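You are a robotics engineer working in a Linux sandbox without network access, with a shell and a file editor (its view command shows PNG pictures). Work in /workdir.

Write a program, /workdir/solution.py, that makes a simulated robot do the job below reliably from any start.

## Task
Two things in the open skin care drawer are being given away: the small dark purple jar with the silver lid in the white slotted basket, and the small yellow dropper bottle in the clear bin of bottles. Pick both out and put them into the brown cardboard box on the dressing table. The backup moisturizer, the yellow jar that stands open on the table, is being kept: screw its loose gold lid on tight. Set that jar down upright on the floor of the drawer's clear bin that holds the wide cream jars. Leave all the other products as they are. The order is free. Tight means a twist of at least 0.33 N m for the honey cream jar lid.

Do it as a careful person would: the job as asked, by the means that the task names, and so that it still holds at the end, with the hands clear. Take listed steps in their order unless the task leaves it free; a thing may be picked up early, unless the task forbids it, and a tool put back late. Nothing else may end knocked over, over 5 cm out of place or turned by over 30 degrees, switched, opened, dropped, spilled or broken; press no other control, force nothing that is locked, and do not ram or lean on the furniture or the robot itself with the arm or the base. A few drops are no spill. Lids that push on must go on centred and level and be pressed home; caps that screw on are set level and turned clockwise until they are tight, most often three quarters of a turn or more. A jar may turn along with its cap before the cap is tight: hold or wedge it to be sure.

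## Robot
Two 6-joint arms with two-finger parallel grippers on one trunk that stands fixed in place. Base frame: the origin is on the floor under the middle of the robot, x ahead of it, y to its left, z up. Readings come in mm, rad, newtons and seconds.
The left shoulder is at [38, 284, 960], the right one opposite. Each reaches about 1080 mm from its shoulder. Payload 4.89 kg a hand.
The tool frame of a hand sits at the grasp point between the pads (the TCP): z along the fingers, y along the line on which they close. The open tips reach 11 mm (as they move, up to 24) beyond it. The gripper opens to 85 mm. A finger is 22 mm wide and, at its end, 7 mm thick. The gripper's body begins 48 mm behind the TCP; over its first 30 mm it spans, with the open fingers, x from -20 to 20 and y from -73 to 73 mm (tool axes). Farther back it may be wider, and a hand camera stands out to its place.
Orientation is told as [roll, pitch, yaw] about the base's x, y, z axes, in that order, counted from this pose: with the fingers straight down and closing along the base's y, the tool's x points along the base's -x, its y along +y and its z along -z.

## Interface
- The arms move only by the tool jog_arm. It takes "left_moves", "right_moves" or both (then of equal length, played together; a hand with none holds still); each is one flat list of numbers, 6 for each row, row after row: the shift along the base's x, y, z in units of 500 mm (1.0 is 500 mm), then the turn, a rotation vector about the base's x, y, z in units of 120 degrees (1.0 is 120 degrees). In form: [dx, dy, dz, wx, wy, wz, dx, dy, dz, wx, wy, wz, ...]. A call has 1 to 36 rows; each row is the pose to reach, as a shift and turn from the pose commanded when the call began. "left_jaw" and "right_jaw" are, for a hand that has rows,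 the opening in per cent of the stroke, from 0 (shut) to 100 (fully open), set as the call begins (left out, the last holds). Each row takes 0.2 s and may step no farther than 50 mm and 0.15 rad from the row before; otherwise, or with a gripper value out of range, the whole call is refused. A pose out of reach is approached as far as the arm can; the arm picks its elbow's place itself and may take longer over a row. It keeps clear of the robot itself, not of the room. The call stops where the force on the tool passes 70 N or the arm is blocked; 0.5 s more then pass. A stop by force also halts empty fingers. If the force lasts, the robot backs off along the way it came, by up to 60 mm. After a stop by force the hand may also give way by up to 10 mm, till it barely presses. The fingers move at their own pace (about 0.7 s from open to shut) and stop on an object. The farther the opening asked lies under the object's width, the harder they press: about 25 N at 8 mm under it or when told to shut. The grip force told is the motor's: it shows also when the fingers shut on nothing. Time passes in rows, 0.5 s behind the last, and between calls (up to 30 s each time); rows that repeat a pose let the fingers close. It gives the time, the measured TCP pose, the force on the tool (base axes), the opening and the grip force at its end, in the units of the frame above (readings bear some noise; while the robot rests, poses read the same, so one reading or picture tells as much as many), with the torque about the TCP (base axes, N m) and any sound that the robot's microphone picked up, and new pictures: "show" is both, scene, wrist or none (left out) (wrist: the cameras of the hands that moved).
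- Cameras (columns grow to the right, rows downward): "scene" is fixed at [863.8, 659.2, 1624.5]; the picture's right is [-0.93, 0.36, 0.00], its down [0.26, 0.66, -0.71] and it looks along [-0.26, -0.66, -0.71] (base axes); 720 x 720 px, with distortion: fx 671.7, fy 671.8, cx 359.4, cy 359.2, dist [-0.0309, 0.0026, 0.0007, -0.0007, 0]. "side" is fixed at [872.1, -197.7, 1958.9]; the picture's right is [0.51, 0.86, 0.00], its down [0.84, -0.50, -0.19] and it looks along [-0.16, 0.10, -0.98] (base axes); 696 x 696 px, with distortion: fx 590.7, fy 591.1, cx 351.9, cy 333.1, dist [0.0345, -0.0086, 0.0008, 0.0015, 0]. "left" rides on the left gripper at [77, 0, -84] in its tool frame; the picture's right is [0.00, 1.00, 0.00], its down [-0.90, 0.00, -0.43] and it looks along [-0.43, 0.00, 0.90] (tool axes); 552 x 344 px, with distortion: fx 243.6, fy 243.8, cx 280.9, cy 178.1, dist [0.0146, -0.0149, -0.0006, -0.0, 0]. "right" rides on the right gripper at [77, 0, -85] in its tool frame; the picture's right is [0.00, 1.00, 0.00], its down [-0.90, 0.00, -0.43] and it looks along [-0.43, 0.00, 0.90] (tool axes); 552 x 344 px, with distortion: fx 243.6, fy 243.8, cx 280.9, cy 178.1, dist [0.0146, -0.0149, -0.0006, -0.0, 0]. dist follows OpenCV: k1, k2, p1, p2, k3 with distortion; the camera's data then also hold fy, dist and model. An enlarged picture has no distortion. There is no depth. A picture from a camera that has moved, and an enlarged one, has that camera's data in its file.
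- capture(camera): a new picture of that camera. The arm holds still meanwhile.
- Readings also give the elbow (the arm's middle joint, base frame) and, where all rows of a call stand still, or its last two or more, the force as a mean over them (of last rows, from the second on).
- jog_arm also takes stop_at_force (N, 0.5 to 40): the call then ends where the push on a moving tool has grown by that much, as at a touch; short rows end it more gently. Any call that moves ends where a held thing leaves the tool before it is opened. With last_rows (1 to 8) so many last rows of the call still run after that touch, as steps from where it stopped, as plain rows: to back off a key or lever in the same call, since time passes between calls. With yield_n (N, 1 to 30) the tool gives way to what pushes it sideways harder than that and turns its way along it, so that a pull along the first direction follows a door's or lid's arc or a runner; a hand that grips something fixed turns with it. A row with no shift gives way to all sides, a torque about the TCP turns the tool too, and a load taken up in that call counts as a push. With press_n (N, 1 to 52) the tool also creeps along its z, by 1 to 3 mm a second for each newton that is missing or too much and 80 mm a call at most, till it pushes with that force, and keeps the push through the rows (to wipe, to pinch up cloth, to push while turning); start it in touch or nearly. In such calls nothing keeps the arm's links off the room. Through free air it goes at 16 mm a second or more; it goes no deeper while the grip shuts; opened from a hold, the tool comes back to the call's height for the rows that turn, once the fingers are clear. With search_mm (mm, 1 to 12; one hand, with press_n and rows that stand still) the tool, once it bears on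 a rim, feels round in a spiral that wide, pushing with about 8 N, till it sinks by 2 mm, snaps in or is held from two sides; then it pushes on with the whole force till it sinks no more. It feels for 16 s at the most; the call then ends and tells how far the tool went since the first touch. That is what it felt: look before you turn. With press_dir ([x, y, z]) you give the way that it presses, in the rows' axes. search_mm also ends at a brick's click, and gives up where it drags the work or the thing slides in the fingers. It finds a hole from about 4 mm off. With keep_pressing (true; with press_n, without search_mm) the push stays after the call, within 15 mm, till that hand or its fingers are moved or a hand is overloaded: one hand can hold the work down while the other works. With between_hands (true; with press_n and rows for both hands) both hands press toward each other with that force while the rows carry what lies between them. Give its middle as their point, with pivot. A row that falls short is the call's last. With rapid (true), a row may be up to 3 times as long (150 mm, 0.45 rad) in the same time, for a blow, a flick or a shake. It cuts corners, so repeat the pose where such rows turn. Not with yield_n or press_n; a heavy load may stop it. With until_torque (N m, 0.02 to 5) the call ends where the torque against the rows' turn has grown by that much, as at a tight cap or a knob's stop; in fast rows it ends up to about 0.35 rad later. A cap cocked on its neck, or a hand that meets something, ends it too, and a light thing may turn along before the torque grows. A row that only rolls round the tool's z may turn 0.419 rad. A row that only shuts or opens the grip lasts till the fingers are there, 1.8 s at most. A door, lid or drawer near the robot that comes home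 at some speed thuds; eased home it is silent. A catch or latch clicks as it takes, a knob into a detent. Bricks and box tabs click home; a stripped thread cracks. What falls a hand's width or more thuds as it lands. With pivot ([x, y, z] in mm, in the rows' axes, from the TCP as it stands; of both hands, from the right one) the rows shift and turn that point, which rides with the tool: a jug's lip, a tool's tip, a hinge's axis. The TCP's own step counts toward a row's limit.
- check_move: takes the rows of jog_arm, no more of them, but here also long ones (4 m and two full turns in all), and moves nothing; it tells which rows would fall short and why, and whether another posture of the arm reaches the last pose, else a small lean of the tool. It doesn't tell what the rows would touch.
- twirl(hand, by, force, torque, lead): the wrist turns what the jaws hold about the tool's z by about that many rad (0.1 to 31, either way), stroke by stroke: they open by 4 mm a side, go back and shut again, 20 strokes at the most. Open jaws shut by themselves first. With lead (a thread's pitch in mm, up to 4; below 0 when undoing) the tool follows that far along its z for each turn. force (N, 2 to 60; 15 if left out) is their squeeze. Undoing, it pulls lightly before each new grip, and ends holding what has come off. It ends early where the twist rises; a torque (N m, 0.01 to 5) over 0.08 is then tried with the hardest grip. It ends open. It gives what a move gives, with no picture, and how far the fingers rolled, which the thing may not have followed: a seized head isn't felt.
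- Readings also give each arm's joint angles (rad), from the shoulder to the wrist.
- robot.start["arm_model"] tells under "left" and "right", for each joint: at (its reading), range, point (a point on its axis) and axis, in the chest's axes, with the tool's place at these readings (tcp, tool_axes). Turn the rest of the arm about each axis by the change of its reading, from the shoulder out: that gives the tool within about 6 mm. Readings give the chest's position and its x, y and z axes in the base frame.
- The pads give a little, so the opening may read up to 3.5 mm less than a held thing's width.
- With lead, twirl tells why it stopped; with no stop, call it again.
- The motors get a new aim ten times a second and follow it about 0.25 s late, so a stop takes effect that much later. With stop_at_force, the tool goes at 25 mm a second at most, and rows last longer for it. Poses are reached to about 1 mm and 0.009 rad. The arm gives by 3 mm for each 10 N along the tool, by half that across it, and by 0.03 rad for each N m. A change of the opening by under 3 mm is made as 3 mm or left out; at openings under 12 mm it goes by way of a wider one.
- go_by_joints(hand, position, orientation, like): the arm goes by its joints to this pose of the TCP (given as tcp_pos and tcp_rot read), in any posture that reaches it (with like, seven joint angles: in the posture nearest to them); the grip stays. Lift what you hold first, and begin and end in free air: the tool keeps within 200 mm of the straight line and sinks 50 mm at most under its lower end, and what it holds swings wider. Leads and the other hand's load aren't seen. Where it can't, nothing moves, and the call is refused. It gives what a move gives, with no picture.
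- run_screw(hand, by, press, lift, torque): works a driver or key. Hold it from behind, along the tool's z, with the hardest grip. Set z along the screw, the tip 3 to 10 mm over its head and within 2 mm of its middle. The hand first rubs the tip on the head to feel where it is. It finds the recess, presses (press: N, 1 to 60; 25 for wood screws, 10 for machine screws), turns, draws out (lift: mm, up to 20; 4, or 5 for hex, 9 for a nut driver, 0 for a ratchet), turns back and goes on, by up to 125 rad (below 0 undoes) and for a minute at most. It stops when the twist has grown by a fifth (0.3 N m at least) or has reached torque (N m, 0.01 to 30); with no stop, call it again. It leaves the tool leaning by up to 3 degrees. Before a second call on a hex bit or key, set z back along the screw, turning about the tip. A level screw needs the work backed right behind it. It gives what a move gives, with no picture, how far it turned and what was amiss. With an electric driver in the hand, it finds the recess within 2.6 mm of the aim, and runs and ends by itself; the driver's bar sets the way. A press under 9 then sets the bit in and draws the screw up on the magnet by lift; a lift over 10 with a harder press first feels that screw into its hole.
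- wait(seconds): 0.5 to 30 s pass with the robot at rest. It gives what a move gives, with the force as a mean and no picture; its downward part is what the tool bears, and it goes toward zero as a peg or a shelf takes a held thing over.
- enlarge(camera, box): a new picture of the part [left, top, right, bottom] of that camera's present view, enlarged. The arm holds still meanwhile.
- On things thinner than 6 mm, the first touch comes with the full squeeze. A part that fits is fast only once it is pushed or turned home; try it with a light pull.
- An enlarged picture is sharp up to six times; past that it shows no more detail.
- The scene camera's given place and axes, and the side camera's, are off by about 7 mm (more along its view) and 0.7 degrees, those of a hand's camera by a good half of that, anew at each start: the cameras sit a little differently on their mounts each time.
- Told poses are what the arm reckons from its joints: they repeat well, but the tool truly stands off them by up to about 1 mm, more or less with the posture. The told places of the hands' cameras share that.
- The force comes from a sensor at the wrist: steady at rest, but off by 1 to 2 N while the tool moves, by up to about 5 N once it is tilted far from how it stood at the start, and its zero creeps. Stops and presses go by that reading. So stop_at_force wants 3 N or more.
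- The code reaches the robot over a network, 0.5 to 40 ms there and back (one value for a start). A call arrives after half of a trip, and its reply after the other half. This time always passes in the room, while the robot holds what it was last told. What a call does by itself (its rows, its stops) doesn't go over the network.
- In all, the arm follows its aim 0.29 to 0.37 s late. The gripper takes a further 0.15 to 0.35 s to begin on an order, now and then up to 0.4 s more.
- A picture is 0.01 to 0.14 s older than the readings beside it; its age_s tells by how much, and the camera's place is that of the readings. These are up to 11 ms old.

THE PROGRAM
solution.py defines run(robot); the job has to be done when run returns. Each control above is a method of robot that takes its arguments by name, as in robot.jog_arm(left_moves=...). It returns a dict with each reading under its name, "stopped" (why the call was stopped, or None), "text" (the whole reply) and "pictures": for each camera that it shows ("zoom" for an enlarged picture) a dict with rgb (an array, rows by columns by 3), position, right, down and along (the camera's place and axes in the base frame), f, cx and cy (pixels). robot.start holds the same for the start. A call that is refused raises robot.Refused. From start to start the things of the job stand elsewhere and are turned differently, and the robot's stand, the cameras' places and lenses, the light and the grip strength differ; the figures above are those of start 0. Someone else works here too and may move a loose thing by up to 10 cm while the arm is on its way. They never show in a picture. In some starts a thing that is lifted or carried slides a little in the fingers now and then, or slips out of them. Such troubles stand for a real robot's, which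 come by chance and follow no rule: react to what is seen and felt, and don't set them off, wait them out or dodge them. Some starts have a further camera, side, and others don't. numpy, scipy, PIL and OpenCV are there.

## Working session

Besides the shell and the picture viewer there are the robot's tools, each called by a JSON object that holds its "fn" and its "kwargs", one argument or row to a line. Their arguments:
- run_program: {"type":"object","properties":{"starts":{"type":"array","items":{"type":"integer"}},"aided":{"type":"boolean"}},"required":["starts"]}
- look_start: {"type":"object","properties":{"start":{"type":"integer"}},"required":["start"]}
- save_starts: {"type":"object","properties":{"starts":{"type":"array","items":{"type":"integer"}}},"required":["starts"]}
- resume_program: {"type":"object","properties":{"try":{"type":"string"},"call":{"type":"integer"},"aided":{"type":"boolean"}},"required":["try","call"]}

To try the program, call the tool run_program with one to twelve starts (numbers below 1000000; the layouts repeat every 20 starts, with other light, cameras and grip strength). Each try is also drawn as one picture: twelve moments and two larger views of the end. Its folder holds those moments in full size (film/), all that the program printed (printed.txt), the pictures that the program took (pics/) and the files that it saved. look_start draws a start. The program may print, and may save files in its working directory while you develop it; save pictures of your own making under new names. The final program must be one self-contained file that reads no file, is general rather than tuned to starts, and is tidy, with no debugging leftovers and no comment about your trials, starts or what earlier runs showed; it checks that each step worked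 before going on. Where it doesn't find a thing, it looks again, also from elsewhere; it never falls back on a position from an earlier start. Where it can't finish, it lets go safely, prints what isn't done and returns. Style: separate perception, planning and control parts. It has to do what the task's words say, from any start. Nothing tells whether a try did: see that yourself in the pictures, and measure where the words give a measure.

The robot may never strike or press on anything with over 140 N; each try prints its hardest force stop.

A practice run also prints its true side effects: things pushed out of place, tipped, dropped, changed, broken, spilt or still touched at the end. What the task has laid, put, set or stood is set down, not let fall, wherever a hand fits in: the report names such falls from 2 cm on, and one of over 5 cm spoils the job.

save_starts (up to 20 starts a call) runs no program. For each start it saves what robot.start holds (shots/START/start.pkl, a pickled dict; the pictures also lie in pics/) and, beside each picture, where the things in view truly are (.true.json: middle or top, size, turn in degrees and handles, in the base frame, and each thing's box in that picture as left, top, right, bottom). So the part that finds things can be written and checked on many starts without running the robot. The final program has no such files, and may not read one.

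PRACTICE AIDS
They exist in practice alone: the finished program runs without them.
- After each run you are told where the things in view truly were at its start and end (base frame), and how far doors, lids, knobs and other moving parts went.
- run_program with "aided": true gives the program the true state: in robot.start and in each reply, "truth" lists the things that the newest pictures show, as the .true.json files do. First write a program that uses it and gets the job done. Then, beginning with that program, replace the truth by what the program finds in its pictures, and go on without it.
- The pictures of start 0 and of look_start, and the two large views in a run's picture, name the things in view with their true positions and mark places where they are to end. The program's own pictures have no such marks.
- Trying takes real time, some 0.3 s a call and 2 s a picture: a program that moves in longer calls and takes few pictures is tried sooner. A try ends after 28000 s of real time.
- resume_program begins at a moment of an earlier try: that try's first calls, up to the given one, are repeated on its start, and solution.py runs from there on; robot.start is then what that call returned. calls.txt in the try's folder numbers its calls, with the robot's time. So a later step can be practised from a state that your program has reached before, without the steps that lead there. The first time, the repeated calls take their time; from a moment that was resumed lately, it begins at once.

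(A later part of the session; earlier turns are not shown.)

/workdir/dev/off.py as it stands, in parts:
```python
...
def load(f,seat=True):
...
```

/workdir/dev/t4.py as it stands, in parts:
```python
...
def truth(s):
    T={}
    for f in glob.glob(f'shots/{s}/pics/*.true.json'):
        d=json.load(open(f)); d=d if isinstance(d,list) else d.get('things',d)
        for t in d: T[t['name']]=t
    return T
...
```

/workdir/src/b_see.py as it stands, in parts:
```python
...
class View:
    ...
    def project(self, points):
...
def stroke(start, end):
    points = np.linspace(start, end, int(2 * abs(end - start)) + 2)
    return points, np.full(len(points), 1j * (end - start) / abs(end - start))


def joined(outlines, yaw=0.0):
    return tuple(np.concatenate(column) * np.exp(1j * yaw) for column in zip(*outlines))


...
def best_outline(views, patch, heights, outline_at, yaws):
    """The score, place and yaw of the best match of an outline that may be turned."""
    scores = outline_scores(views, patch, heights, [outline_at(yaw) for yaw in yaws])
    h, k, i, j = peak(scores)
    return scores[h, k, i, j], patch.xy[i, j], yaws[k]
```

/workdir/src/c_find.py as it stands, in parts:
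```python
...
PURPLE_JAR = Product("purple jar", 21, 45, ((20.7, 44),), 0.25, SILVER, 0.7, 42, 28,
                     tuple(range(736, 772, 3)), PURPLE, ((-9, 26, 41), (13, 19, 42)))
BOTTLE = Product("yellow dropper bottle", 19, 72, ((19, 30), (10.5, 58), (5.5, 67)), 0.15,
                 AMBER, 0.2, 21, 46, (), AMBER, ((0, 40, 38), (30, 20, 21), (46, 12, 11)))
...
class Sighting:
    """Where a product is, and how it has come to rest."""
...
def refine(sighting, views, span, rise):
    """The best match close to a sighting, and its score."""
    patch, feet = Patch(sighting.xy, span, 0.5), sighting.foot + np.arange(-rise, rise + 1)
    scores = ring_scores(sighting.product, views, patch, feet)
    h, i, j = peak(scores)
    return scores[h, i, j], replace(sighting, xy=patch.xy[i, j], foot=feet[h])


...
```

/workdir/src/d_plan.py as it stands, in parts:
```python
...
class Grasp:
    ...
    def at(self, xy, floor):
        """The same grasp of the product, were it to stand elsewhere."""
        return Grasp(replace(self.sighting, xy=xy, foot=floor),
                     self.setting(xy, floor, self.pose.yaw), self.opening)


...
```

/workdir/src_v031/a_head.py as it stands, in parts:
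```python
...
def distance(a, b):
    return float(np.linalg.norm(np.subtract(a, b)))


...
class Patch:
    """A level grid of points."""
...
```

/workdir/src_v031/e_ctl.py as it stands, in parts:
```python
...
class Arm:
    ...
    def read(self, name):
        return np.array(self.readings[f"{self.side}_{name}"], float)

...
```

```bash
cd /workdir; cat src/d_plan.py src/e_ctl.py
```

```text
# ======================================================================================
# Planning: reach, clearance, and the choice of poses and routes
# ======================================================================================

GREATEST_RISK = 6.0
TRAVEL_MARGIN = 20.0


class Reach:
    """Where one arm can put its hand."""
    LINKS, SIDE_OFFSET, WRIST, HAND, YAW_RANGE = 817.0, 135.0, 100.0, 242.0, 2.85

    def __init__(self, base, sign):
        self.base, self.sign = base, sign

    def middle_yaw(self, xy):
        """The yaw at which the last joint stands in the middle of its range."""
        offset = xy - self.base[:2]
        return bearing(offset) + self.sign * np.arcsin(self.SIDE_OFFSET / np.linalg.norm(offset))

    def yaws(self, xy):
        return self.middle_yaw(xy) + np.linspace(-self.YAW_RANGE, self.YAW_RANGE, 39)

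    def allows(self, pose):
        fingers = pose.rotation[:, 2]
        wrist = pose.position - self.HAND * fingers
        outward = heading(self.middle_yaw(wrist[:2]))
        tilt = np.arctan2(fingers[:2] @ outward, -fingers[2])
        offset = wrist - self.base
        stretch = np.array([offset[:2] @ outward, offset[2]]) - self.WRIST * heading(tilt)
        return np.linalg.norm(stretch) <= 0.975 * self.LINKS

    def within(self, pose):
        """The pose, drawn towards the shoulder as far as it lies out of reach."""
        inward = -heading(self.middle_yaw(pose.xy))
        nearer = (pose.but(xy=pose.xy + shift * inward) for shift in range(0, 400, 2))
        return next(filter(self.allows, nearer), pose)

    def serves(self, pose):
        """Whether the hand can also rise straight up from a pose, to above the box's rim."""
        return self.allows(pose.but(z=BOX_RIM + 75))

    def covers(self, xy, lean=0.0):
        return self.serves(Pose(xy, TABLE_TOP, self.middle_yaw(xy), lean))


@dataclass(frozen=True)
class Grasp:
    """How a product is taken: the hand's pose, and its opening on the way down."""
    sighting: Sighting
    pose: Pose
    opening: float
    hanging: float = 0.0    # how far something else may hang down from the product

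    @property
    def load_points(self):
        points = self.sighting.points - self.pose.position
        return np.vstack([points, points - [0, 0, self.hanging]]) @ self.pose.rotation

    def setting(self, xy, floor, yaw):
        """The pose in which the product stands on a floor."""
        return self.pose.but(xy=xy, z=self.pose.z - self.sighting.foot + floor, yaw=yaw)

    def at(self, xy, floor):
        """The same grasp of the product, were it to stand elsewhere."""
        return Grasp(replace(self.sighting, xy=xy, foot=floor),
                     self.setting(xy, floor, self.pose.yaw), self.opening)


def gaps(points, obstacle):
    """How far points keep off an obstacle; below zero where they are in it."""
    beside, above = -obstacle.footprint.depth(points[..., :2]), points[..., 2] - obstacle.top
    return np.where((beside > 0) & (above > 0), np.hypot(beside, above), np.maximum(beside, above))


def risk(points, obstacles):
    """A cost for sets of points: 1 for each obstacle touched, falling off fast with the gap."""
    total = np.zeros(points.shape[:-2])
    for obstacle in obstacles:
        gap = gaps(points, obstacle).min(axis=-1)
        total += np.exp(-np.maximum(gap, -20) / 3) + 0.02 * np.exp(-np.maximum(gap, 0) / 20)
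    return total


def nearby(obstacles, xy, radius):
    return [obstacle for obstacle in obstacles if obstacle.footprint.depth(xy) > -radius]


def viewpoint(reach, target, yaw, lean, span, ahead):
    """The pose from which the camera sees a target `span` away, at a slope `ahead` of the
    fingers' direction, or the nearest pose within reach."""
    aim = CAMERA_PLACE + span * np.array([-ahead, 0.0, 1.0])
    position = Pose(target, target[2], yaw, lean).place(-aim)
    return reach.within(Pose(position, position[2], yaw, lean))


def close_viewpoints(reach, xy, yaw_now):
    """Two looks from opposite sides, in which errors of the camera's seat cancel."""
    yaws = reach.middle_yaw(xy) + np.array([-np.pi / 2, np.pi / 2])
    return [viewpoint(reach, np.append(xy, 790), yaw, 0.0, 230, 0.14)
            for yaw in sorted(yaws, key=lambda yaw: abs(yaw - yaw_now))]


def plan_grasp(reach, sighting, obstacles):
    """The grasp from above that keeps the hand best clear of everything."""
    obstacles, width = nearby(obstacles, sighting.xy, 150), sighting.grip_width
    yaws = reach.yaws(sighting.xy)
    if not sighting.standing:
        turns = sighting.axis + np.pi * np.arange(-3, 2)
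        yaws = turns[(turns >= yaws[0]) & (turns <= yaws[-1])]
    best, least = None, GREATEST_RISK
    for lean in (0.0, 0.15, -0.15, 0.3, -0.3, 0.45, -0.45):
        z = sighting.tip_height + tip_reach(width) * np.cos(lean) + 11 * abs(np.sin(lean))
        poses = [Pose(sighting.xy, z, yaw, lean) for yaw in yaws]
        poses = [pose for pose in poses if reach.serves(pose)]
        for opening in np.minimum(width + np.array([10, 14, 20, 28]), FULL_OPENING):
            hand = hand_points(opening)
            for pose in poses:
                cost = (risk(pose.place(hand), obstacles) + np.exp((width - opening) / 5)
                        + 3 * abs(lean) + 0.002 * abs(pose.yaw - reach.middle_yaw(pose.xy)))
                if cost < least:
                    best, least = Grasp(sighting, pose, opening), cost
        if least < 0.45:
            break
    if best is None:
        raise Trouble(f"the fingers find no room around the {sighting.product.name}")
    return best


def plan_setting(reach, grasp, place, obstacles):
    """The best pose to set a held product down in a place, and the opening to let go there."""
    spots, floor = place.spots(grasp.sighting.product), place.floor
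    spots = np.array([spot for spot in spots if reach.covers(spot, abs(grasp.pose.lean))])
    if len(spots) == 0:
        raise Trouble(f"no spot for the {grasp.sighting.product.name} is within reach")
    obstacles = [obstacle for obstacle in nearby(obstacles, spots.mean(axis=0), 250)
                 if obstacle.top > floor]
    spots = np.c_[spots, np.zeros(len(spots))]
    load = grasp.setting((0, 0), floor, 0.0).place(grasp.load_points)
    load_risk = risk(load + spots[:, None], obstacles)
    roomiest = np.argsort(load_risk)[:200]
    spots, load_risk = spots[roomiest], load_risk[roomiest]
    opening = grasp.sighting.grip_width + 8
    best, least = None, GREATEST_RISK
    for yaw in reach.yaws(spots[0, :2]):
        hand = grasp.setting((0, 0), floor, yaw).place(hand_points(opening))
        costs = load_risk + risk(hand + spots[:, None], obstacles)
        for spot, cost in zip(spots, costs + 0.002 * abs(yaw - grasp.pose.yaw)):
            if cost < least and reach.serves(grasp.setting(spot, floor, yaw)):
                best, least = grasp.setting(spot, floor, yaw), cost
    if best is None:
        raise Trouble(f"there is no room to set the {grasp.sighting.product.name} down")
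    return best, opening


def clear_height(pose, tool_points, obstacles):
    """The lowest TCP height at which the hand stays over all that it is near."""
    points = pose.but(z=0).place(tool_points)
    heights = [TABLE_TOP - points[:, 2].min()]
    for obstacle in nearby(obstacles, pose.xy, 150):
        near = obstacle.footprint.depth(points[:, :2]) > -TRAVEL_MARGIN
        if near.any():
            heights.append(obstacle.top - points[near, 2].min())
    return max(heights) + TRAVEL_MARGIN


def plan_route(start, goal, tool_points, obstacles, stride):
    """Waypoints in a low arch over all obstacles, to the goal or to just clear above it."""
    crossing = [start, *start.steps_to(goal, stride, 0.13)]
    clear = [clear_height(pose, tool_points, obstacles) for pose in crossing]
    early = ndimage.maximum_filter1d(clear, 3)
    arch = np.minimum(np.maximum.accumulate(early), np.maximum.accumulate(early[::-1])[::-1])
    return [*(pose.but(z=max(pose.z, height)) for pose, height in zip(crossing, arch)),
            goal.but(z=max(goal.z, clear[-1]))]


def table_place(site, product, spots, merit, reaches):
    """The free spot of highest merit that all given arms can serve. `merit` rates the room
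    around the spots."""
    room = np.min([-footprint.depth(spots) for footprint, _ in site.obstacles(product)], axis=0)
    free = np.minimum(room, site.bare.depth(spots)) > product.radius + 5
    for index in np.argsort(-merit(room)):
        if free[index] and all(reach.covers(spots[index]) for reach in reaches):
            return Place(Disc(spots[index], product.radius), TABLE_TOP)
    raise Trouble(f"the table has no free spot for the {product.name}")


def plan_relay(site, product, reaches):
    """Where to leave a product for the time being: well inside the bare table."""
    spots = site.bare.patch.xy[::3, ::3].reshape(-1, 2)
    return table_place(site, product, spots,
                       lambda room: np.minimum(room, site.bare.depth(spots)), reaches)


def plan_workplace(site, product, reaches):
    """A spot at the table's front edge, with room for a hand on each side."""
    table = site.table
    spots = np.array([table.point(55 - table.size[0] / 2, across)
                      for across in np.arange(-500, 500, 5)])
    return table_place(site, product, spots,
                       lambda room: np.minimum(room, 130) - 0.1 * np.abs(spots[:, 1]), reaches)


def side_hold(xy, table):
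    """The pose that holds the jar's body from the robot's side, low enough to leave its lid
    free. The camera then hangs in front of the table's edge."""
    yaw = table.yaw + 0.26
    return Pose(xy - 9 * heading(yaw), TABLE_TOP + 18, yaw, lean=1.31)


def plan_overturn(reach, lid):
    """A flat grasp of a lid with the camera on top. Going from there to the side hold turns
    the lid over."""
    yaw = reach.middle_yaw(lid.xy) - 2.7
    return Grasp(lid, Pose(lid.xy + 9 * heading(yaw), TABLE_TOP + 19, yaw, lean=-1.15),
                 FULL_OPENING)


# ======================================================================================
# Control: one arm's moves, looks and grips
# ======================================================================================

class Arm:
    ROWS_PER_CALL = 36

    def __init__(self, robot, side, readings):
        self.robot, self.side, self.readings = robot, side, readings
        self.sign = 1 if side == "left" else -1
        shoulder = np.add(robot.start["chest position"], robot.start["arm_model"][side]["point"][0])
        self.reach, self.eye = Reach(shoulder, self.sign), Eye()
        self.rest = Pose(shoulder[:2] + [430, 0], 1100, 0.0)
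        self.grasp, self.held_width = None, 0.0

    def read(self, name):
        return np.array(self.readings[f"{self.side}_{name}"], float)

    @property
    def width(self):
        return float(self.read("width"))

    @property
    def pose(self):
        position, joints = self.read("tcp_pos"), self.read("joint angles")
        roll, pitch, yaw = self.read("tcp_rot")
        wound = self.sign * (joints[6] - joints[0])
        yaw += 2 * np.pi * np.round((wound - yaw) / (2 * np.pi))
        return Pose(position, position[2], yaw, -pitch, roll)

    @property
    def stride(self):
        return 25.0 if self.grasp else 35.0

    def look(self):
        picture = self.robot.capture(camera=self.side)["pictures"][self.side]
        return View(picture, self.eye, self.pose, hand_blocks(self.width))

    def weigh(self):
        """The weight on the wrist in newtons, counted from the sensor's own zero."""
        self.readings.update(self.robot.wait(seconds=1.0))
        return -self.read("wrist_force")[2]

    def jog(self, origin, poses, **options):
        """Plays one call of rows. Tells why it stopped, if it did."""
        rows = [np.r_[(pose.position - origin.position) / 500,
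                      Rotation.from_matrix(pose.rotation @ origin.rotation.T).as_rotvec()
                      / np.radians(120)] for pose in poses]
        try:
            reply = self.robot.jog_arm(**{f"{self.side}_moves": np.ravel(rows).tolist()}, **options)
        except self.robot.Refused as refusal:
            raise Trouble(f"the {self.side} arm refused a move: {refusal}") from refusal
        self.readings.update(reply)
        grasp, stop = self.grasp, reply["stopped"]
        if grasp and (self.width < self.held_width - 5 or "left the tool" in (stop or "")):
            self.set_opening(grasp.opening)
            raise Trouble(f"the {grasp.sighting.product.name} slipped out of the fingers")
        return stop

    def follow(self, goals, turn=0.14, settle=0, **options):
        path = [self.pose]
        for goal in goals:
            path += map(self.reach.within, path[-1].steps_to(goal, self.stride, turn))
        path += [path[-1]] * settle
        for first in range(0, len(path) - 1, self.ROWS_PER_CALL):
            stop = self.jog(path[first], path[first + 1:first + 1 + self.ROWS_PER_CALL], **options)
            if stop:
                return stop
        return None

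    def move(self, *goals):
        """Goes through free air, gently if it holds something, and makes sure it arrives."""
        for waypoints in (goals, goals[-1:], goals[-1:]):
            stop = self.follow(waypoints, settle=2)
            if stop or np.linalg.norm(self.read("wrist_force")) > 12:
                raise Trouble(f"the {self.side} arm met something on its way")
            miss = distance(self.pose.position, goals[-1].position)
            if miss < 1.5 and self.pose.angle_to(goals[-1]) < 0.1:
                return
        if miss > 5:
            raise Trouble(f"the {self.side} arm falls {miss:.0f} mm short")

    def travel(self, goal, obstacles):
        """Goes over all obstacles to the goal, or as far down towards it as is clear."""
        points = hand_points(self.width)
        if self.grasp:
            points = np.vstack([points, self.grasp.load_points])
        self.move(*plan_route(self.pose, goal, points, obstacles, self.stride - 1))

    def feel(self, goal, force=5.0):
        """Goes slowly to the goal. Tells whether it touched something on the way."""
        return self.follow([goal], stop_at_force=force) is not None

    def set_opening(self, opening):
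        self.grasp = None
        share = float(np.clip(100 * opening / FULL_OPENING, 0, 100))
        self.jog(self.pose, [self.pose], **{f"{self.side}_jaw": share})

    def grip(self, width):
        """Closes on something of the given width; opens again if that is not what it meets."""
        opening = self.width
        self.set_opening(width - 9)
        self.held_width = self.width
        if abs(self.held_width - width) > 4.5:
            self.set_opening(opening)
            raise Trouble(f"the fingers closed to {self.held_width:.0f} mm, not {width:.0f}")

    def pick(self, grasp, obstacles, check):
        """Takes hold of a product. `check` judges a last picture before the hand goes down."""
        sighting = grasp.sighting
        if abs(self.width - grasp.opening) > 2:
            self.set_opening(grasp.opening)
        self.travel(grasp.pose, obstacles)
        if not check(self.look()):
            raise Trouble(f"the {sighting.product.name} is no longer where it was")
        if self.feel(grasp.pose, force=6.0):
            raise Trouble(f"the fingers met something beside the {sighting.product.name}")
        self.grip(sighting.grip_width)
        self.grasp = grasp

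    def set_down(self, setting, obstacles):
        """Carries what it holds to its place, and lowers it until it stands."""
        self.travel(setting, obstacles)
        touched = self.feel(setting.raised(-7))
        if not touched or self.pose.z > setting.z + 15:
            raise Blocked(f"the {self.grasp.sighting.product.name} does not come to stand")
```

```bash
cd /workdir; cat src/f_job.py; cat dev/off.py dev/t27.py dev/exp.py dev/tail.py dev/build.sh
```

```text
# ======================================================================================
# The job
# ======================================================================================

ATTEMPTS = 6
TIGHT_TWIST = 0.5     # N m
JAR_PULL = 1.3        # N; more than the lid weighs, and less than the jar with it
WIND_UP = 2.3         # how far the wrist is wound back before it screws the lid on
FIRST_TURN = 0.8      # enough for the thread to catch
ONE_HAND_TURN = 5.0   # what is left of the wrist's range from there
STROKE = 1.2          # one tightening turn, between the fingers that hold the jar

# Where a survey looks, relative to its middle, and with which yaw and lean of the hand.
TABLE_STATIONS = (((-40, 200), 0.0, -0.1), ((0, 150), -1.5, -0.25), ((0, -170), -1.5, 0.2),
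                  ((-20, -100), 0.0, 0.3), ((0, 50), 1.5, 0.15))
DRAWER_STATIONS = (((0, 0), -1.5, -0.25), ((0, 0), 0.0, 0.2), ((0, 0), 1.5, -0.25),
                   ((0, 0), 2.6, 0.2))
SURVEY_SHIFTS = ((0, 0), (-60, 70), (40, -90))


class Job:
    def __init__(self, robot):
        readings = dict(robot.start)
        self.left, self.right = Arm(robot, "left", readings), Arm(robot, "right", readings)
        self.site = self.workplace = None

    # ---- sharing the room between the arms ----

    def other(self, arm):
        return self.right if arm is self.left else self.left

    def skyline(self, without=None):
        return self.site.skyline(without) if self.site else []

    def park(self, arm):
        if distance(arm.pose.position, arm.rest.position) > 20:
            arm.travel(arm.rest, self.skyline())

    def recover(self, trouble):
        """Says what went wrong, and puts what a hand still holds back where it came from."""
        print(f"Trouble: {trouble}.")
        for arm in (self.left, self.right):
            grasp = arm.grasp
            if grasp:
                with suppress(Trouble):
                    arm.travel(grasp.pose, self.skyline(grasp.sighting.product))
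                    arm.feel(grasp.pose.raised(-10))
                with suppress(Trouble):
                    arm.set_opening(grasp.opening)
                self.note(grasp.sighting, arm,
                          grasp.sighting.foot + max(arm.pose.z - grasp.pose.z, 0))

    # ---- looking ----

    def look_from(self, arm, poses):
        self.park(self.other(arm))
        views = []
        for pose in poses:
            arm.travel(pose, self.skyline())
            views.append(arm.look())
        return views

    def look_over(self, arm, middle, stations, span):
        return self.look_from(arm, [
            viewpoint(arm.reach, np.append(middle + offset, 780), yaw, lean, span, 0.3)
            for offset, yaw, lean in stations])

    def survey_table(self):
        views = []
        for shift in SURVEY_SHIFTS:
            middle = self.right.reach.base[:2] + [740, 170] + shift
            views += self.look_over(self.right, middle, TABLE_STATIONS, 380)
            self.right.eye.calibrate(views)
            found = read_table(views, middle)
            if found:
                return found
        raise Trouble("the box, the open jar or its lid is not to be seen on the table")

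    def survey_drawer(self):
        for shift in SURVEY_SHIFTS:
            middle = self.left.reach.base[:2] + [580, -100] + shift
            views = self.look_over(self.left, middle, DRAWER_STATIONS[:3], 420)
            self.left.eye.calibrate(views)
            bins = find_bins(views, Patch(middle, 160, 2.0), np.arange(-0.12, 0.121, 0.02))
            if bins is None:
                continue
            middle = (bins[0].centre + bins[1].centre) / 2
            views += self.look_over(self.left, middle + [0, -35], DRAWER_STATIONS[::-1], 320)
            self.left.eye.calibrate(views)
            bins = find_bins(views, Patch(middle, 20, 1.0),
                             bins[0].yaw + np.linspace(-0.05, 0.05, 21))
            found = bins and read_drawer(views, bins)
            if found:
                return found
        raise Trouble("the bins, the purple jar or the bottle are not to be seen in the drawer")

    def note(self, sighting, arm, foot):
        """Records that a product was last at a hand."""
        self.site.seen[sighting.product] = replace(sighting, xy=arm.pose.xy, foot=foot)

    def follow_box(self, views):
        """Keeps the box's place up to date."""
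        box = self.site.box
        box.footprint = find_box(views, Patch(box.footprint.centre, 230, 3.0)) or box.footprint

    def search(self, product):
        """Looks for a product all over the table, and then in the drawer."""
        zones = ((self.right, self.site.bare.patch.centre, TABLE_STATIONS, TABLE_SPAN),
                 (self.left, self.site.drawer.point(-60), DRAWER_STATIONS, (200, 220)))
        for arm, middle, stations, span in zones:
            views = self.look_over(arm, middle, stations, 340)
            if arm is self.right:
                self.follow_box(views)
            found = self.site.find(product, views, Patch(middle, span, 2.0))
            if found:
                self.site.seen[product] = found
                return
        raise Trouble(f"the {product.name} is not to be seen")

    def locate(self, product, wanted):
        """A close, fresh sighting and the arm that took it: the wanted one, if it reaches."""
        for lost in (False, True):
            if lost:
                self.search(product)
            for _ in range(3):
                near = self.site.seen[product].xy
                lean = 0.0 if self.site.drawer.depth(near) > 0 else 0.4
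                arm = wanted if wanted.reach.covers(near, lean) else self.other(wanted)
                views = self.look_from(arm, close_viewpoints(arm.reach, near, arm.pose.yaw))
                if self.site.box.footprint.depth(near) > 0:
                    self.follow_box(views)
                found = self.site.find(product, views, Patch(near, 130, 1.5))
                if found is None:
                    break
                self.site.seen[product] = found
                if distance(found.xy, near) < 20:
                    return arm, found
        raise Trouble(f"the {product.name} cannot be made out from close by")

    # ---- moving products ----

    def pick(self, arm, grasp):
        sighting = grasp.sighting
        in_plain_view = sighting.standing and self.site.drawer.depth(sighting.xy) < 0
        arm.pick(grasp, self.skyline(),
                 lambda view: not in_plain_view or still_there(sighting, view))

    def carry(self, arm, sighting, place):
        """Picks a product up and sets it down in a place, with one arm."""
        product = sighting.product
        obstacles = self.site.obstacles(without=product)
        grasp = plan_grasp(arm.reach, sighting, obstacles)
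        setting, opening = plan_setting(arm.reach, grasp, place, obstacles)
        self.pick(arm, grasp)
        try:
            arm.set_down(setting, self.skyline(without=product))
            arm.set_opening(opening)
        except Blocked:
            place.failures.append(setting.xy)
            raise
        finally:
            self.note(sighting, arm, place.floor)

    def deliver(self, product, wanted, place):
        """Brings a product to a place that the wanted arm serves, by way of the table if only
        the other arm reaches it. One that has merely fallen there is set down anew. Returns
        the sighting that shows it there."""
        troubles, set_down = 0, True
        for _ in range(2 * ATTEMPTS):
            arm, sighting = self.locate(product, wanted)
            if set_down and place.holds(sighting):
                return sighting
            try:
                reaches = (self.left.reach, self.right.reach)
                self.carry(arm, sighting,
                           place if arm is wanted else plan_relay(self.site, product, reaches))
                set_down = True
            except Trouble as trouble:
                self.recover(trouble)
                troubles, set_down = troubles + 1, False
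                if troubles == ATTEMPTS:
                    break
                if place is self.site.box:
                    self.follow_box(self.look_over(self.right, place.footprint.centre,
                                                   DRAWER_STATIONS[:3], 380))
        raise Trouble(f"the {product.name} did not get to its place")

    # ---- closing the jar ----

    def turn_over(self, product):
        """Turns a lid over at the table's edge, where the hand can be held nearly level."""
        arm = self.right
        lid = self.deliver(product, arm, plan_workplace(self.site, product, [arm.reach]))
        self.pick(arm, plan_overturn(arm.reach, lid))
        hold = side_hold(lid.xy, self.site.table)
        arm.travel(hold, self.skyline(without=product))
        arm.feel(hold)
        arm.set_opening(FULL_OPENING)

    def lid_grasp(self):
        """An upright grasp of the lid for the right hand; the lid is moved first if need be."""
        for _ in range(4):
            arm, lid = self.locate(LID, self.right)
            if lid.upturned:
                self.turn_over(LID)
                continue
            lid = replace(lid, foot=min(lid.foot, TABLE_TOP + LID_SEAT))
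            grasp = plan_grasp(arm.reach, lid, self.site.obstacles(without=LID))
            if arm is self.right and grasp.pose.lean == 0:
                return grasp
            self.carry(arm, lid, plan_relay(self.site, LID, (arm.reach, self.right.reach)))
        raise Trouble("the lid cannot be gripped squarely")

    def catch_thread(self, seat, unloaded):
        """Sets the held lid level on the jar and gives it a first turn under a light press.
        The jar then has to come along with a light pull."""
        arm = self.right
        arm.set_down(seat, self.skyline(without=LID))
        if arm.pose.z > seat.z + 2:
            arm.follow([arm.pose], settle=2, press_n=8, search_mm=5)
        arm.follow([arm.pose.but(yaw=seat.yaw - FIRST_TURN)], press_n=7)
        standing, arm.grasp = arm.pose, replace(arm.grasp, hanging=LID_SEAT)
        arm.move(standing.raised(12))
        if arm.weigh() - unloaded < JAR_PULL:
            raise Trouble("the lid has not caught its thread")
        arm.feel(standing.raised(-7))

    def thread_lid(self):
        """Screws the lid on as far as one hand can. It may already rest on the jar."""
        arm, seen, reaches = self.right, self.site.seen, (self.left.reach, self.right.reach)
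        if seen[LID].foot > TABLE_TOP:
            self.locate(LID, arm)
        if seen[LID].foot == TABLE_TOP:
            self.workplace = plan_workplace(self.site, OPEN_JAR, reaches)
            self.deliver(OPEN_JAR, arm, self.workplace)
        else:
            seen[OPEN_JAR] = replace(seen[OPEN_JAR], xy=seen[LID].xy)
        grasp, jar, unloaded = self.lid_grasp(), seen[OPEN_JAR], arm.weigh()
        seat = grasp.setting(jar.xy, jar.foot + LID_SEAT, arm.reach.middle_yaw(jar.xy) + WIND_UP)
        self.pick(arm, grasp)
        if grasp.sighting.foot > TABLE_TOP:
            arm.grasp = grasp.at(plan_relay(self.site, LID, reaches).footprint.centre, TABLE_TOP)
        try:
            self.catch_thread(seat, unloaded)
            arm.follow([arm.pose.but(yaw=seat.yaw - ONE_HAND_TURN)], press_n=7, until_torque=0.3)
        finally:
            self.note(grasp.sighting, arm, jar.foot + LID_SEAT)
        arm.set_opening(grasp.opening)
        seen[CLOSED_JAR] = replace(jar, product=CLOSED_JAR, xy=arm.pose.xy)
        del seen[LID], seen[OPEN_JAR]

    def twist_tight(self, jar):
        """Turns the held jar's lid stroke by stroke with the left hand until it is tight."""
        arm, opening = self.left, LID.grip_width + 12
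        start = Pose(jar.xy, jar.foot + LID_SEAT + tip_reach(LID.grip_width),
                     self.right.pose.yaw + STROKE / 2)
        arm.set_opening(opening)
        arm.move(start.raised(200), start.raised(40))
        for _ in range(12):
            if arm.feel(start, force=6.0):
                raise Trouble("the fingers met something beside the lid")
            arm.grip(LID.grip_width)
            at_rest = arm.read("wrist_torque")[2]
            stop = arm.follow([start.but(yaw=start.yaw - STROKE)], turn=0.04,
                              until_torque=TIGHT_TWIST)
            twist = arm.read("wrist_torque")[2] - at_rest
            arm.set_opening(opening)
            if (stop and "torque" in stop) or twist > 0.9 * TIGHT_TWIST:
                return
        raise Trouble("the lid does not get tight")

    def tighten_lid(self):
        """Holds the jar's body with the right hand while the left one tightens the lid."""
        jar, holder = self.deliver(CLOSED_JAR, self.right, self.workplace), self.right
        hold = side_hold(jar.xy, self.site.table)
        before = hold.but(xy=hold.xy - 90 * heading(hold.yaw))
        way_in = (before.but(z=930, lean=0), before.raised(110), before)
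        holder.set_opening(FULL_OPENING)
        holder.move(*way_in)
        try:
            if holder.feel(hold, force=6.0):
                raise Trouble("the fingers met something beside the jar")
            holder.grip(CLOSED_JAR.grip_width)
            self.twist_tight(jar)
        finally:
            with suppress(Trouble):
                self.park(self.left)
            holder.set_opening(FULL_OPENING)
            holder.move(*way_in[::-1])

    # ---- the steps ----

    def persist(self, step):
        """Tries a step again after each trouble; the last one is passed on."""
        for _ in range(ATTEMPTS - 1):
            try:
                return step()
            except Trouble as trouble:
                self.recover(trouble)
        return step()

    def succeeds(self, step):
        """Whatever ends a step early, the hands are left empty."""
        try:
            step()
        except Exception as trouble:
            self.recover(trouble)
            return False
        return True

    def survey(self):
        self.site = assemble_site(self.survey_table(), self.survey_drawer())

    def keep_moisturizer(self):
        self.persist(self.thread_lid)
        self.persist(self.tighten_lid)
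        self.deliver(CLOSED_JAR, self.left, self.site.cream_bin)

    def give_away(self, product):
        self.deliver(product, self.right, self.site.box)

    def do(self):
        """Does what it can, and returns what is not done."""
        steps = {"closing the yellow jar and storing it in the cream bin": self.keep_moisturizer,
                 "putting the purple jar into the box": partial(self.give_away, PURPLE_JAR),
                 "putting the dropper bottle into the box": partial(self.give_away, BOTTLE)}
        surveyed = self.succeeds(self.survey)
        undone = [name for name, step in steps.items() if not (surveyed and self.succeeds(step))]
        for arm in (self.left, self.right):
            self.succeeds(partial(self.park, arm))
        return undone


def run(robot):
    undone = Job(robot).do()
    print("Not done: " + "; ".join(undone) + "." if undone else "The job is done.")
import pickle,glob,sys,time,numpy as np
np.set_printoptions(suppress=True,precision=2,linewidth=200,legacy='1.25')
for _f in sorted(glob.glob('/workdir/src/[a-d]_*.py')): exec(compile(open(_f).read(),_f,'exec'))
sys.path.insert(0,'/workdir/dev')
from dsheet import sheet
J,L,P,Y,B='honey cream jar','honey cream jar lid','retinol cream jar','glow oil bottle','give-away box'
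class TP:
    def __init__(s,t): s.position,s.rotation=t
    def place(s,p): return s.position+p@s.rotation.T
def load(f,seat=True):
    D,T,*E=pickle.load(open(f if f.endswith('pkl') else f+'/data.pkl','rb')); eyes={'left':Eye(),'right':Eye()}; V=[]
    if E and seat:
        for k in eyes: vars(eyes[k]).update(E[0][k])
    for i,d in enumerate(D):
        v=View(d,eyes[d['side']],TP(d['tcp']),d.get('blocks') or hand_blocks(d['width'])); v.tag,v.truth,v.side,v.T,v.index,v.tcp=d['tag'],d['truth'],d['side'],d.get('T'),i,d['tcp'][0]; V.append(v)
    T0={}
    for v in V[:12][::-1]: T0.update(v.truth)
    return V,T0,eyes
exec(open('/workdir/dev/off.py').read())
_bo=best_outline; last=[]
def best_outline(*a):
    r=_bo(*a); last.append(r); return r
for f in sorted(sum((glob.glob(a) for a in sys.argv[1:]),[])):
    V,T,e=load(f); out=[]
    for a,b in zip(V,V[1:]):
        if not(a.tag.startswith(('locate','looks')) and a.tag==b.tag and a.side==b.side and abs(a.tcp[2]-936)<5 and distance(a.tcp,b.tcp)<100): continue
        for name,p in ((Y,BOTTLE),(P,PURPLE_JAR)):
            t=b.truth.get(name) or a.truth.get(name); mid=(a.tcp+b.tcp)[:2]/2
            if not t or distance(mid,t['centre'][:2])>70: continue
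            patch=Patch(mid,130,1.5); fl=733. if mid[1]>110 and t['centre'][1]>120 else 760.
            floors=np.full(patch.shape,fl)*(Disc(t['centre'][:2],45).depth(patch.xy)>0); last.clear()
            r=find_fallen(p,[a,b],patch,floors); sc=max([x[0] for x in last],default=0)
            out.append('%s%s:%.2f'%(name[0],'*' if t['tilt']>45 else '',sc)+('' if not r else ' (%s %.0f/%.0f)'%(r.xy-t['centre'][:2],np.degrees(r.axis),t['yaw'])))
    print(f[5:],*out)


def dev_run(robot):
    job = Job(robot); job.survey(); arm = job.right; site = job.site
    def looks(p):
        near = site.seen[p].xy
        job.look_from(arm, close_viewpoints(arm.reach, near, arm.pose.yaw))
    job.turn_over(LID)
    print('lid', job.locate(LID, arm)[1].upturned)
    g = job.lid_grasp()
    print('lid', g.sighting.upturned)
    for p in (PURPLE_JAR, BOTTLE):
        s = job.deliver(p, arm, plan_relay(site, p, (job.left.reach, arm.reach)))
        spot = plan_workplace(site, p, [arm.reach]).footprint.centre
        g = plan_grasp(arm.reach, s, site.obstacles(without=p))
        job.pick(arm, g)
        hold = side_hold(spot, site.table)
        arm.travel(hold, job.skyline(without=p)); arm.feel(hold, force=4); arm.set_opening(FULL_OPENING)
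        job.note(s, arm, TABLE_TOP)
        looks(p)
        job.look_over(arm, site.bare.patch.centre, TABLE_STATIONS, 340)
        print(p.name, job.succeeds(partial(job.give_away, p)))


# ---------------- development only ----------------
import pickle, time, traceback
np.set_printoptions(suppress=True, precision=2, linewidth=200, legacy='1.25')
NAMES = {"open jar": "honey cream jar", "closed jar": "honey cream jar", "gold lid": "honey cream jar lid",
         "purple jar": "retinol cream jar", "yellow dropper bottle": "glow oil bottle"}
_run = run
def run(robot):
    LOG = open('log.txt', 'w'); D = []; T = {t['name']: t for t in robot.start.get('truth', [])}; last = {}; jobs = []
    def log(*a): print(*a, file=LOG, flush=True)
    globals()['log'] = log
    class Proxy:
        start, Refused = robot.start, robot.Refused
        n = 0
        def __getattr__(self, k):
            f = getattr(robot, k)
            def g(**kw):
                r = f(**kw); Proxy.n += 1; last['r'] = r
                T.update({t['name']: t for t in r.get('truth', [])})
                return r
            return g
    jog, look, rec, init = Arm.jog, Arm.look, Job.recover, Job.__init__
    def jog2(self, origin, poses, **o):
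        try: return jog(self, origin, poses, **o)
        finally:
            p = self.pose; r = last['r']
            extra = [l[:150] for l in r['text'].split('\n') if l and not l.startswith(('left', 'right', 'chest', 'time'))]
            log(Proxy.n, r.get('time'), self.side, len(poses), {k: round(v, 2) for k, v in o.items()}, p.position, np.array([p.yaw, p.lean, p.roll]), 'miss %.1f' % distance(p.position, poses[-1].position), 'w', self.width, 'g', self.read('grasp_force'), 'F', self.read('wrist_force'), 'T', self.read('wrist_torque'), *extra)
    def look2(self):
        v = look(self); r = last['r']; import sys
        f = sys._getframe(1); tags = []
        while f and len(tags) < 4:
            if f.f_code.co_name not in ('<lambda>', '<listcomp>'): tags.append(f.f_code.co_name)
            f = f.f_back
        v.index = len(D)
        D.append(dict(r['pictures'][self.side], tag='/'.join(t for t in tags if t not in ('look_from', 'look_over')), side=self.side, tcp=(self.pose.position, self.pose.rotation), width=self.width,
                      blocks=hand_blocks(self.width), truth={t['name']: t for t in r.get('truth', [])}, T={k: T[k] for k in set(NAMES.values()) | {'give-away box'} if k in T}))
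        log(Proxy.n, '  PIC', v.index, D[-1]['tag'])
        return v
    def rec2(self, t): log('TROUBLE', t, '' if isinstance(t, Trouble) else traceback.format_exc()); print('@', Proxy.n, 'pic', len(D), end=' '); return rec(self, t)
    def init2(self, r): init(self, r); jobs.append(self)
    Arm.jog, Arm.look, Job.recover, Job.__init__ = jog2, look2, rec2, init2
    def wrap(name, show):
        f = globals()[name]
        def g(*a, **k):
            t = time.process_time(); r = f(*a, **k); log('   ', name, '%.1fs' % (time.process_time() - t), show(r, *a)); return r
        globals()[name] = g
    def sight(r, product, views, *a):
        if r is None: return f'{product.name} None'
        t = T.get(NAMES[product.name]); e = '' if t is None else f"err {r.xy - t['centre'][:2]} dz {r.foot - t['foot_top_z'][0]:.0f} tilt {t.get('tilt')}"
        return f'{product.name} pics {[v.index for v in views]} {r.xy} foot {r.foot} axis {r.axis} {e}'
    wrap('find_standing', sight); wrap('find_fallen', sight)
    wrap('still_there', lambda r, s, v: f'{s.product.name} {r} score {refine(s, [v], 3, 0)[0]:.2f}')
    wrap('shows_hollow', lambda r, *a: r)
    weigh = Arm.weigh
    def weigh2(self): w = weigh(self); log(Proxy.n, '  WEIGH', w); return w
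    Arm.weigh = weigh2
    wrap('find_box', lambda r, *a: r and f"{r.centre} {np.degrees(r.yaw):.1f} true {T.get('give-away box', {}).get('centre')} {T.get('give-away box', {}).get('yaw')}")
    wrap('best_outline', lambda r, *a: f'{r[0]:.2f} {r[1]} {r[2]:.3f}')
    wrap('find_round_tops', lambda r, *a: len(r))
    wrap('plan_grasp', lambda r, *a: f'{r.pose.position} yaw {r.pose.yaw:.2f} lean {r.pose.lean} opening {r.opening}')
    wrap('plan_setting', lambda r, *a: f'{r[0].position} yaw {r[0].yaw:.2f}')
    wrap('table_place', lambda r, *a: r.footprint.centre)
    try:
        if 'dev_run' in globals(): dev_run(Proxy())
        else: _run(Proxy())
    except Exception: print(traceback.format_exc()[-900:])
    finally:
        eyes = {a.side: vars(a.eye) for a in (jobs[0].left, jobs[0].right)}
        log('eyes', eyes)
        pickle.dump((D, T, eyes), open('data.pkl', 'wb'))
#!/bin/bash
cd /workdir; cat src/[a-f]_*.py "$@" > solution.py; python -m py_compile solution.py && wc -l solution.py
```

```bash
cd /workdir; ls runs | tail -30; python dev/t27.py runs/027_start107 runs/032_start142 'runs/033_*'; grep -n "find_fallen\|TROUBLE" runs/033_start18/log.txt | head -60; grep -n "find_fallen\|TROUBLE" runs/033_start5/log.txt | head -40
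```

```text
029_start119
030_start103
030_start117
030_start120
031_start121
031_start122
031_start123
031_start124
031_start125
031_start126
031_start127
031_start128
031_start129
031_start130
031_start131
031_start132
032_start133
032_start134
032_start135
032_start136
032_start137
032_start138
032_start139
032_start140
032_start141
032_start142
032_start143
032_start144
033_start18
033_start5
027_start107 r:0.00 r:0.00 g:0.30 g:0.26 g*:0.39 ([0.61 5.57] 266/175) g*:0.43 ([-1.55  2.69] 270/175) g*:0.44 ([-1.22  5.51] 270/175) g*:0.51 ([-0.91 -5.85] 96/4)
032_start142 r:0.00 r:0.00 g:0.31 g:0.29 g:0.28 g*:0.44 ([-0.48  4.57] 275/-174) g*:0.42 ([-0.29  4.73] 275/-174) g*:0.41 ([-0.    5.59] 275/-174) g*:0.41 ([-0.14  5.92] 275/-174) g*:0.41 ([0.02 5.55] 275/-174) g*:0.41 ([-0.11  5.64] 275/-174)
033_start18 r:0.00 r:0.00 r*:0.33 r*:0.33 r*:0.35 ([16.05  6.45] 14/100) r*:0.30 r*:0.31 r*:0.30 r*:0.31 r*:0.31 r*:0.29 g:0.31 g:0.31 g:0.26 g*:0.49 ([ 6.46 -0.61] 193/-75) g*:0.49 ([ 6.52 -0.54] 193/-75) g*:0.48 ([ 5.42 -0.93] 193/-75) g*:0.50 ([4.75 0.32] 197/-75) g*:0.56 ([ 4.14 -2.3 ] 170/-99)
033_start5 r:0.00 r:0.00 r*:0.44 ([-0.48 -0.64] 197/-72) r*:0.42 ([-0.53 -0.23] 197/-72) r*:0.38 ([-1.08 -0.37] 197/-72) r*:0.36 ([-1.21 -1.15] 197/-72) r:0.00 r:0.00 r:0.00 g:0.31 g:0.29 g*:0.55 ([4.03 1.77] 197/-74) g*:0.55 ([3.99 1.95] 197/-74) g*:0.52 ([3.86 1.1 ] 197/-74) g*:0.55 ([3.3  1.26] 197/-74) g*:0.54 ([ 3.18 -0.57] 188/-80) g*:0.57 ([ 3.01 -0.05] 188/-80) g*:0.55 ([2.59 0.16] 188/-80) g*:0.60 ([ 0.3 -5.1] 105/-165)
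116:    find_fallen 0.0s purple jar None
132:    find_fallen 0.0s purple jar None
166:    find_fallen 0.1s purple jar None
174:    find_fallen 0.1s purple jar None
182:TROUBLE the purple jar is no longer where it was 
198:    find_fallen 0.1s purple jar None
205:TROUBLE the purple jar is no longer where it was 
221:    find_fallen 0.1s purple jar None
228:TROUBLE the purple jar is no longer where it was 
244:    find_fallen 0.1s purple jar None
251:TROUBLE the purple jar is no longer where it was 
267:    find_fallen 0.1s purple jar None
274:TROUBLE the purple jar is no longer where it was 
290:    find_fallen 0.1s purple jar None
297:TROUBLE the purple jar is no longer where it was 
298:TROUBLE the purple jar did not get to its place 
306:    find_fallen 0.0s yellow dropper bottle None
318:TROUBLE the yellow dropper bottle slipped out of the fingers 
324:    find_fallen 0.1s yellow dropper bottle None
342:    find_fallen 0.1s yellow dropper bottle None
374:    find_fallen 0.1s yellow dropper bottle pics [91, 92] [762.57 -58.5 ] foot 760.0 axis 3.36 err [ 6.57 -0.5 ] dz 4 tilt 95
380:    find_fallen 0.1s yellow dropper bottle pics [93, 94] [760.74 -57.69] foot 760.0 axis 3.44 err [4.74 0.31] dz 4 tilt 95
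399:    find_fallen 0.1s yellow dropper bottle pics [96, 97] [ 796.78 -387.16] foot 764.0 axis 2.96 err [ 3.78 -2.16] dz 4 tilt 95
118:    find_fallen 0.0s purple jar None
138:    find_fallen 0.1s purple jar None
171:    find_fallen 0.1s purple jar pics [40, 41] [ 694.37 -213.18] foot 769 axis 3.44 err [-0.63 -0.18] dz 14 tilt 89
178:    find_fallen 0.1s purple jar pics [42, 43] [ 693.75 -214.34] foot 769 axis 3.36 err [-1.25 -1.34] dz 14 tilt 89
188:TROUBLE the purple jar slipped out of the fingers 
202:    find_fallen 0.0s purple jar None
208:    find_fallen 0.0s purple jar None
227:    find_fallen 0.0s purple jar None
236:    find_fallen 0.1s yellow dropper bottle None
255:    find_fallen 0.1s yellow dropper bottle None
286:    find_fallen 0.1s yellow dropper bottle pics [68, 69] [ 715.06 -204.91] foot 760.0 axis 3.44 err [4.06 2.09] dz 4 tilt 95
292:    find_fallen 0.1s yellow dropper bottle pics [70, 71] [ 714.38 -205.66] foot 760.0 axis 3.44 err [3.38 1.34] dz 4 tilt 95
302:TROUBLE the yellow dropper bottle slipped out of the fingers 
317:    find_fallen 0.0s yellow dropper bottle pics [76, 77] [ 724.23 -210.54] foot 760.0 axis 3.2800000000000002 err [ 3.23 -0.54] dz 4 tilt 95
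323:    find_fallen 0.1s yellow dropper bottle pics [78, 79] [ 724.49 -210.5 ] foot 760.0 axis 3.2800000000000002 err [ 3.49 -0.5 ] dz 4 tilt 95
341:    find_fallen 0.0s yellow dropper bottle pics [81, 82] [ 782.27 -485.79] foot 764.0 axis 1.84 err [ 0.27 -4.79] dz 4 tilt 95
```

```bash
cd /workdir; cat dev/t28.py; cat dev/dsheet.py; cat > dev/t29.py <<'E'
exec(open('/workdir/dev/off.py').read())
items=[]
for f,idx,name in (('runs/033_start18',(40,41),P),('runs/033_start5',(40,41),P),('runs/033_start18',(91,92),Y),('runs/033_start5',(76,77),Y)):
    V,T,e=load(f)
    for i in idx:
        v=V[i]; t=v.truth.get(name); print(f,i,t and (t['centre'],t['tilt'],t['yaw'],t.get('foot_top_z')))
        c=np.array(t['centre']); patch=Patch(c[:2],60,0.4)
        px=v.project(patch.at(781.))
        items.append(cv2.remap(v.rgb,px,None,cv2.INTER_CUBIC)[::-1,::-1].copy())
cv2.imwrite('dev/a.png',np.vstack([np.hstack(items[:4]),np.hstack(items[4:])])[...,::-1])
E
python dev/t29.py
```

```text
exec(open('/workdir/dev/off.py').read())
it=[]
V,T,e=load('runs/032_start142')
views=[V[57],V[58]]; patch=Patch((800,-140),50,0.5)
for v in views:
    l,_=v.sample(patch.at(777)); it.append(('',np.clip(np.exp(l)-8,0,255).astype(np.uint8)))
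E=edge_field(views,Patch((800,-140),50,1.0),777); it.append(('',np.dstack([np.clip(np.abs(E)*300,0,255)]*3).astype(np.uint8)))
sheet(it,'dev/a.png',3,400)
import pickle,sys,numpy as np,cv2
def sheet(items,out,cols,w=450):
    ims=[]
    for name,im in items:
        im=cv2.resize(np.ascontiguousarray(im[...,::-1]),(w,int(im.shape[0]*w/im.shape[1])),interpolation=cv2.INTER_AREA); cv2.putText(im,name,(3,12),0,.45,(0,0,255),1); ims.append(im)
    h=max(i.shape[0] for i in ims); ims=[np.pad(i,((0,h-i.shape[0]),(0,0),(0,0))) for i in ims]
    while len(ims)%cols: ims.append(ims[0]*0)
    cv2.imwrite(out,np.vstack([np.hstack(ims[i:i+cols]) for i in range(0,len(ims),cols)]))
if __name__=='__main__':
    D,T,*_=pickle.load(open(sys.argv[1]+'/data.pkl','rb')); a,b=(int(sys.argv[2]),int(sys.argv[3])) if len(sys.argv)>2 else (0,99)
    sheet([(f'{i} {d["tag"][:40]}',d['rgb']) for i,d in enumerate(D) if a<=i<b],'dev/a.png',5,400)
runs/033_start18 40 ([747.0, -681.0, 781.0], 89, 100.0, [757.0, 804.0])
runs/033_start18 41 ([747.0, -681.0, 781.0], 89, 100.0, [757.0, 804.0])
runs/033_start5 40 ([695.0, -213.0, 781.0], 89, -72.0, [755.0, 807.0])
runs/033_start5 41 ([695.0, -213.0, 781.0], 89, -72.0, [755.0, 807.0])
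runs/033_start18 91 ([756.0, -58.0, 777.0], 95, -75.0, [756.0, 798.0])
runs/033_start18 92 ([756.0, -58.0, 777.0], 95, -75.0, [756.0, 798.0])
runs/033_start5 76 ([721.0, -210.0, 777.0], 95, -80.0, [756.0, 798.0])
runs/033_start5 77 ([721.0, -210.0, 777.0], 95, -80.0, [756.0, 798.0])
```

View /workdir/dev/a.png

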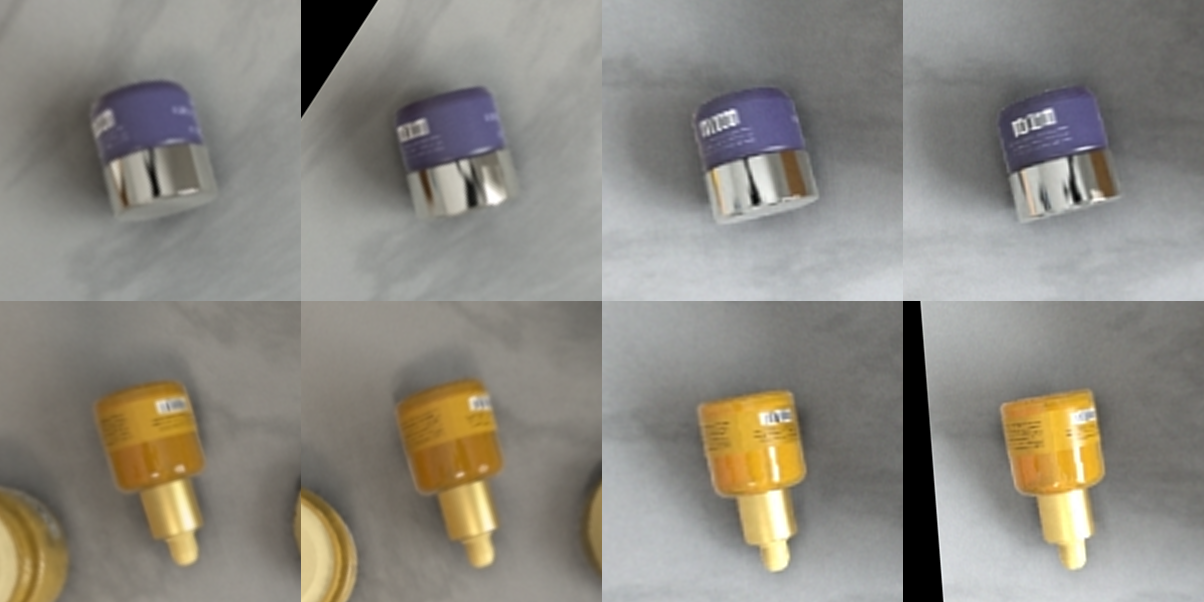

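```bash
cd /workdir; cat > dev/t30.py <<'E'
exec(open('/workdir/dev/off.py').read())
def sides(secs):
    return lambda yaw: joined([stroke(m-l/2+1j*s*w/2, m+l/2+1j*s*w/2) for m,l,w in secs for s in (-1,1)], yaw)
VAR={Y:{'frame':partial(side_outline,BOTTLE),'s38':sides(((0,34,38),(30,18,21),(46,8,11))),'s39':sides(((0,34,39),(30,18,21),(46,8,11))),'s40':sides(((0,34,40),(30,18,21),(46,8,11)))},
     P:{'frame':partial(side_outline,PURPLE_JAR),'s41':sides(((-9,22,41),(13,19,42))),'s42':sides(((-9,22,42),(13,19,43)))}}
res={}
for f in sorted(sum((glob.glob(a) for a in sys.argv[1:]),[])):
    V,T,e=load(f)
    for a,b in zip(V,V[1:]):
        if not(a.tag.startswith(('locate','looks')) and a.tag==b.tag and a.side==b.side and abs(a.tcp[2]-936)<5 and distance(a.tcp,b.tcp)<100): continue
        for name,p in ((Y,BOTTLE),(P,PURPLE_JAR)):
            t=b.truth.get(name) or a.truth.get(name); mid=(a.tcp+b.tcp)[:2]/2
            if not t or distance(mid,t['centre'][:2])>70: continue
            lying=t['tilt']>45
            if name==P and not lying: continue
            fl=t['foot_top_z'][0]+(4 if lying else 0); c=np.array(t['centre'][:2])
            patch=Patch(c,24,1.0)
            row=[best_outline([a,b],patch,[fl+p.radius],o,np.arange(0,2*np.pi,0.08))[0] for o in VAR[name].values()]
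            st=refine(Sighting(p,c,fl),[a,b],20,0)[0]
            res.setdefault((name,lying),[]).append(row+[st])
for (name,lying),r in res.items():
    r=np.array(r); print(name,lying,len(r),list(VAR[name])+['stand']); print(' min',r.min(0),'\n med',np.median(r,0),'\n max',r.max(0))
E
python dev/t30.py runs/027_start107 'runs/031_*' 'runs/032_*' 'runs/033_*'
```

```text
glow oil bottle False 81 ['frame', 's38', 's39', 's40', 'stand']
 min [0.24 0.27 0.26 0.25 0.49] 
 med [0.29 0.38 0.36 0.36 0.56] 
 max [0.32 0.53 0.52 0.51 0.64]
glow oil bottle True 23 ['frame', 's38', 's39', 's40', 'stand']
 min [0.36 0.55 0.52 0.47 0.14] 
 med [0.49 0.61 0.57 0.55 0.18] 
 max [0.65 0.76 0.72 0.62 0.29]
retinol cream jar True 13 ['frame', 's41', 's42', 'stand']
 min [0.28 0.43 0.38 0.2 ] 
 med [0.3  0.45 0.42 0.25] 
 max [0.38 0.54 0.47 0.26]
```

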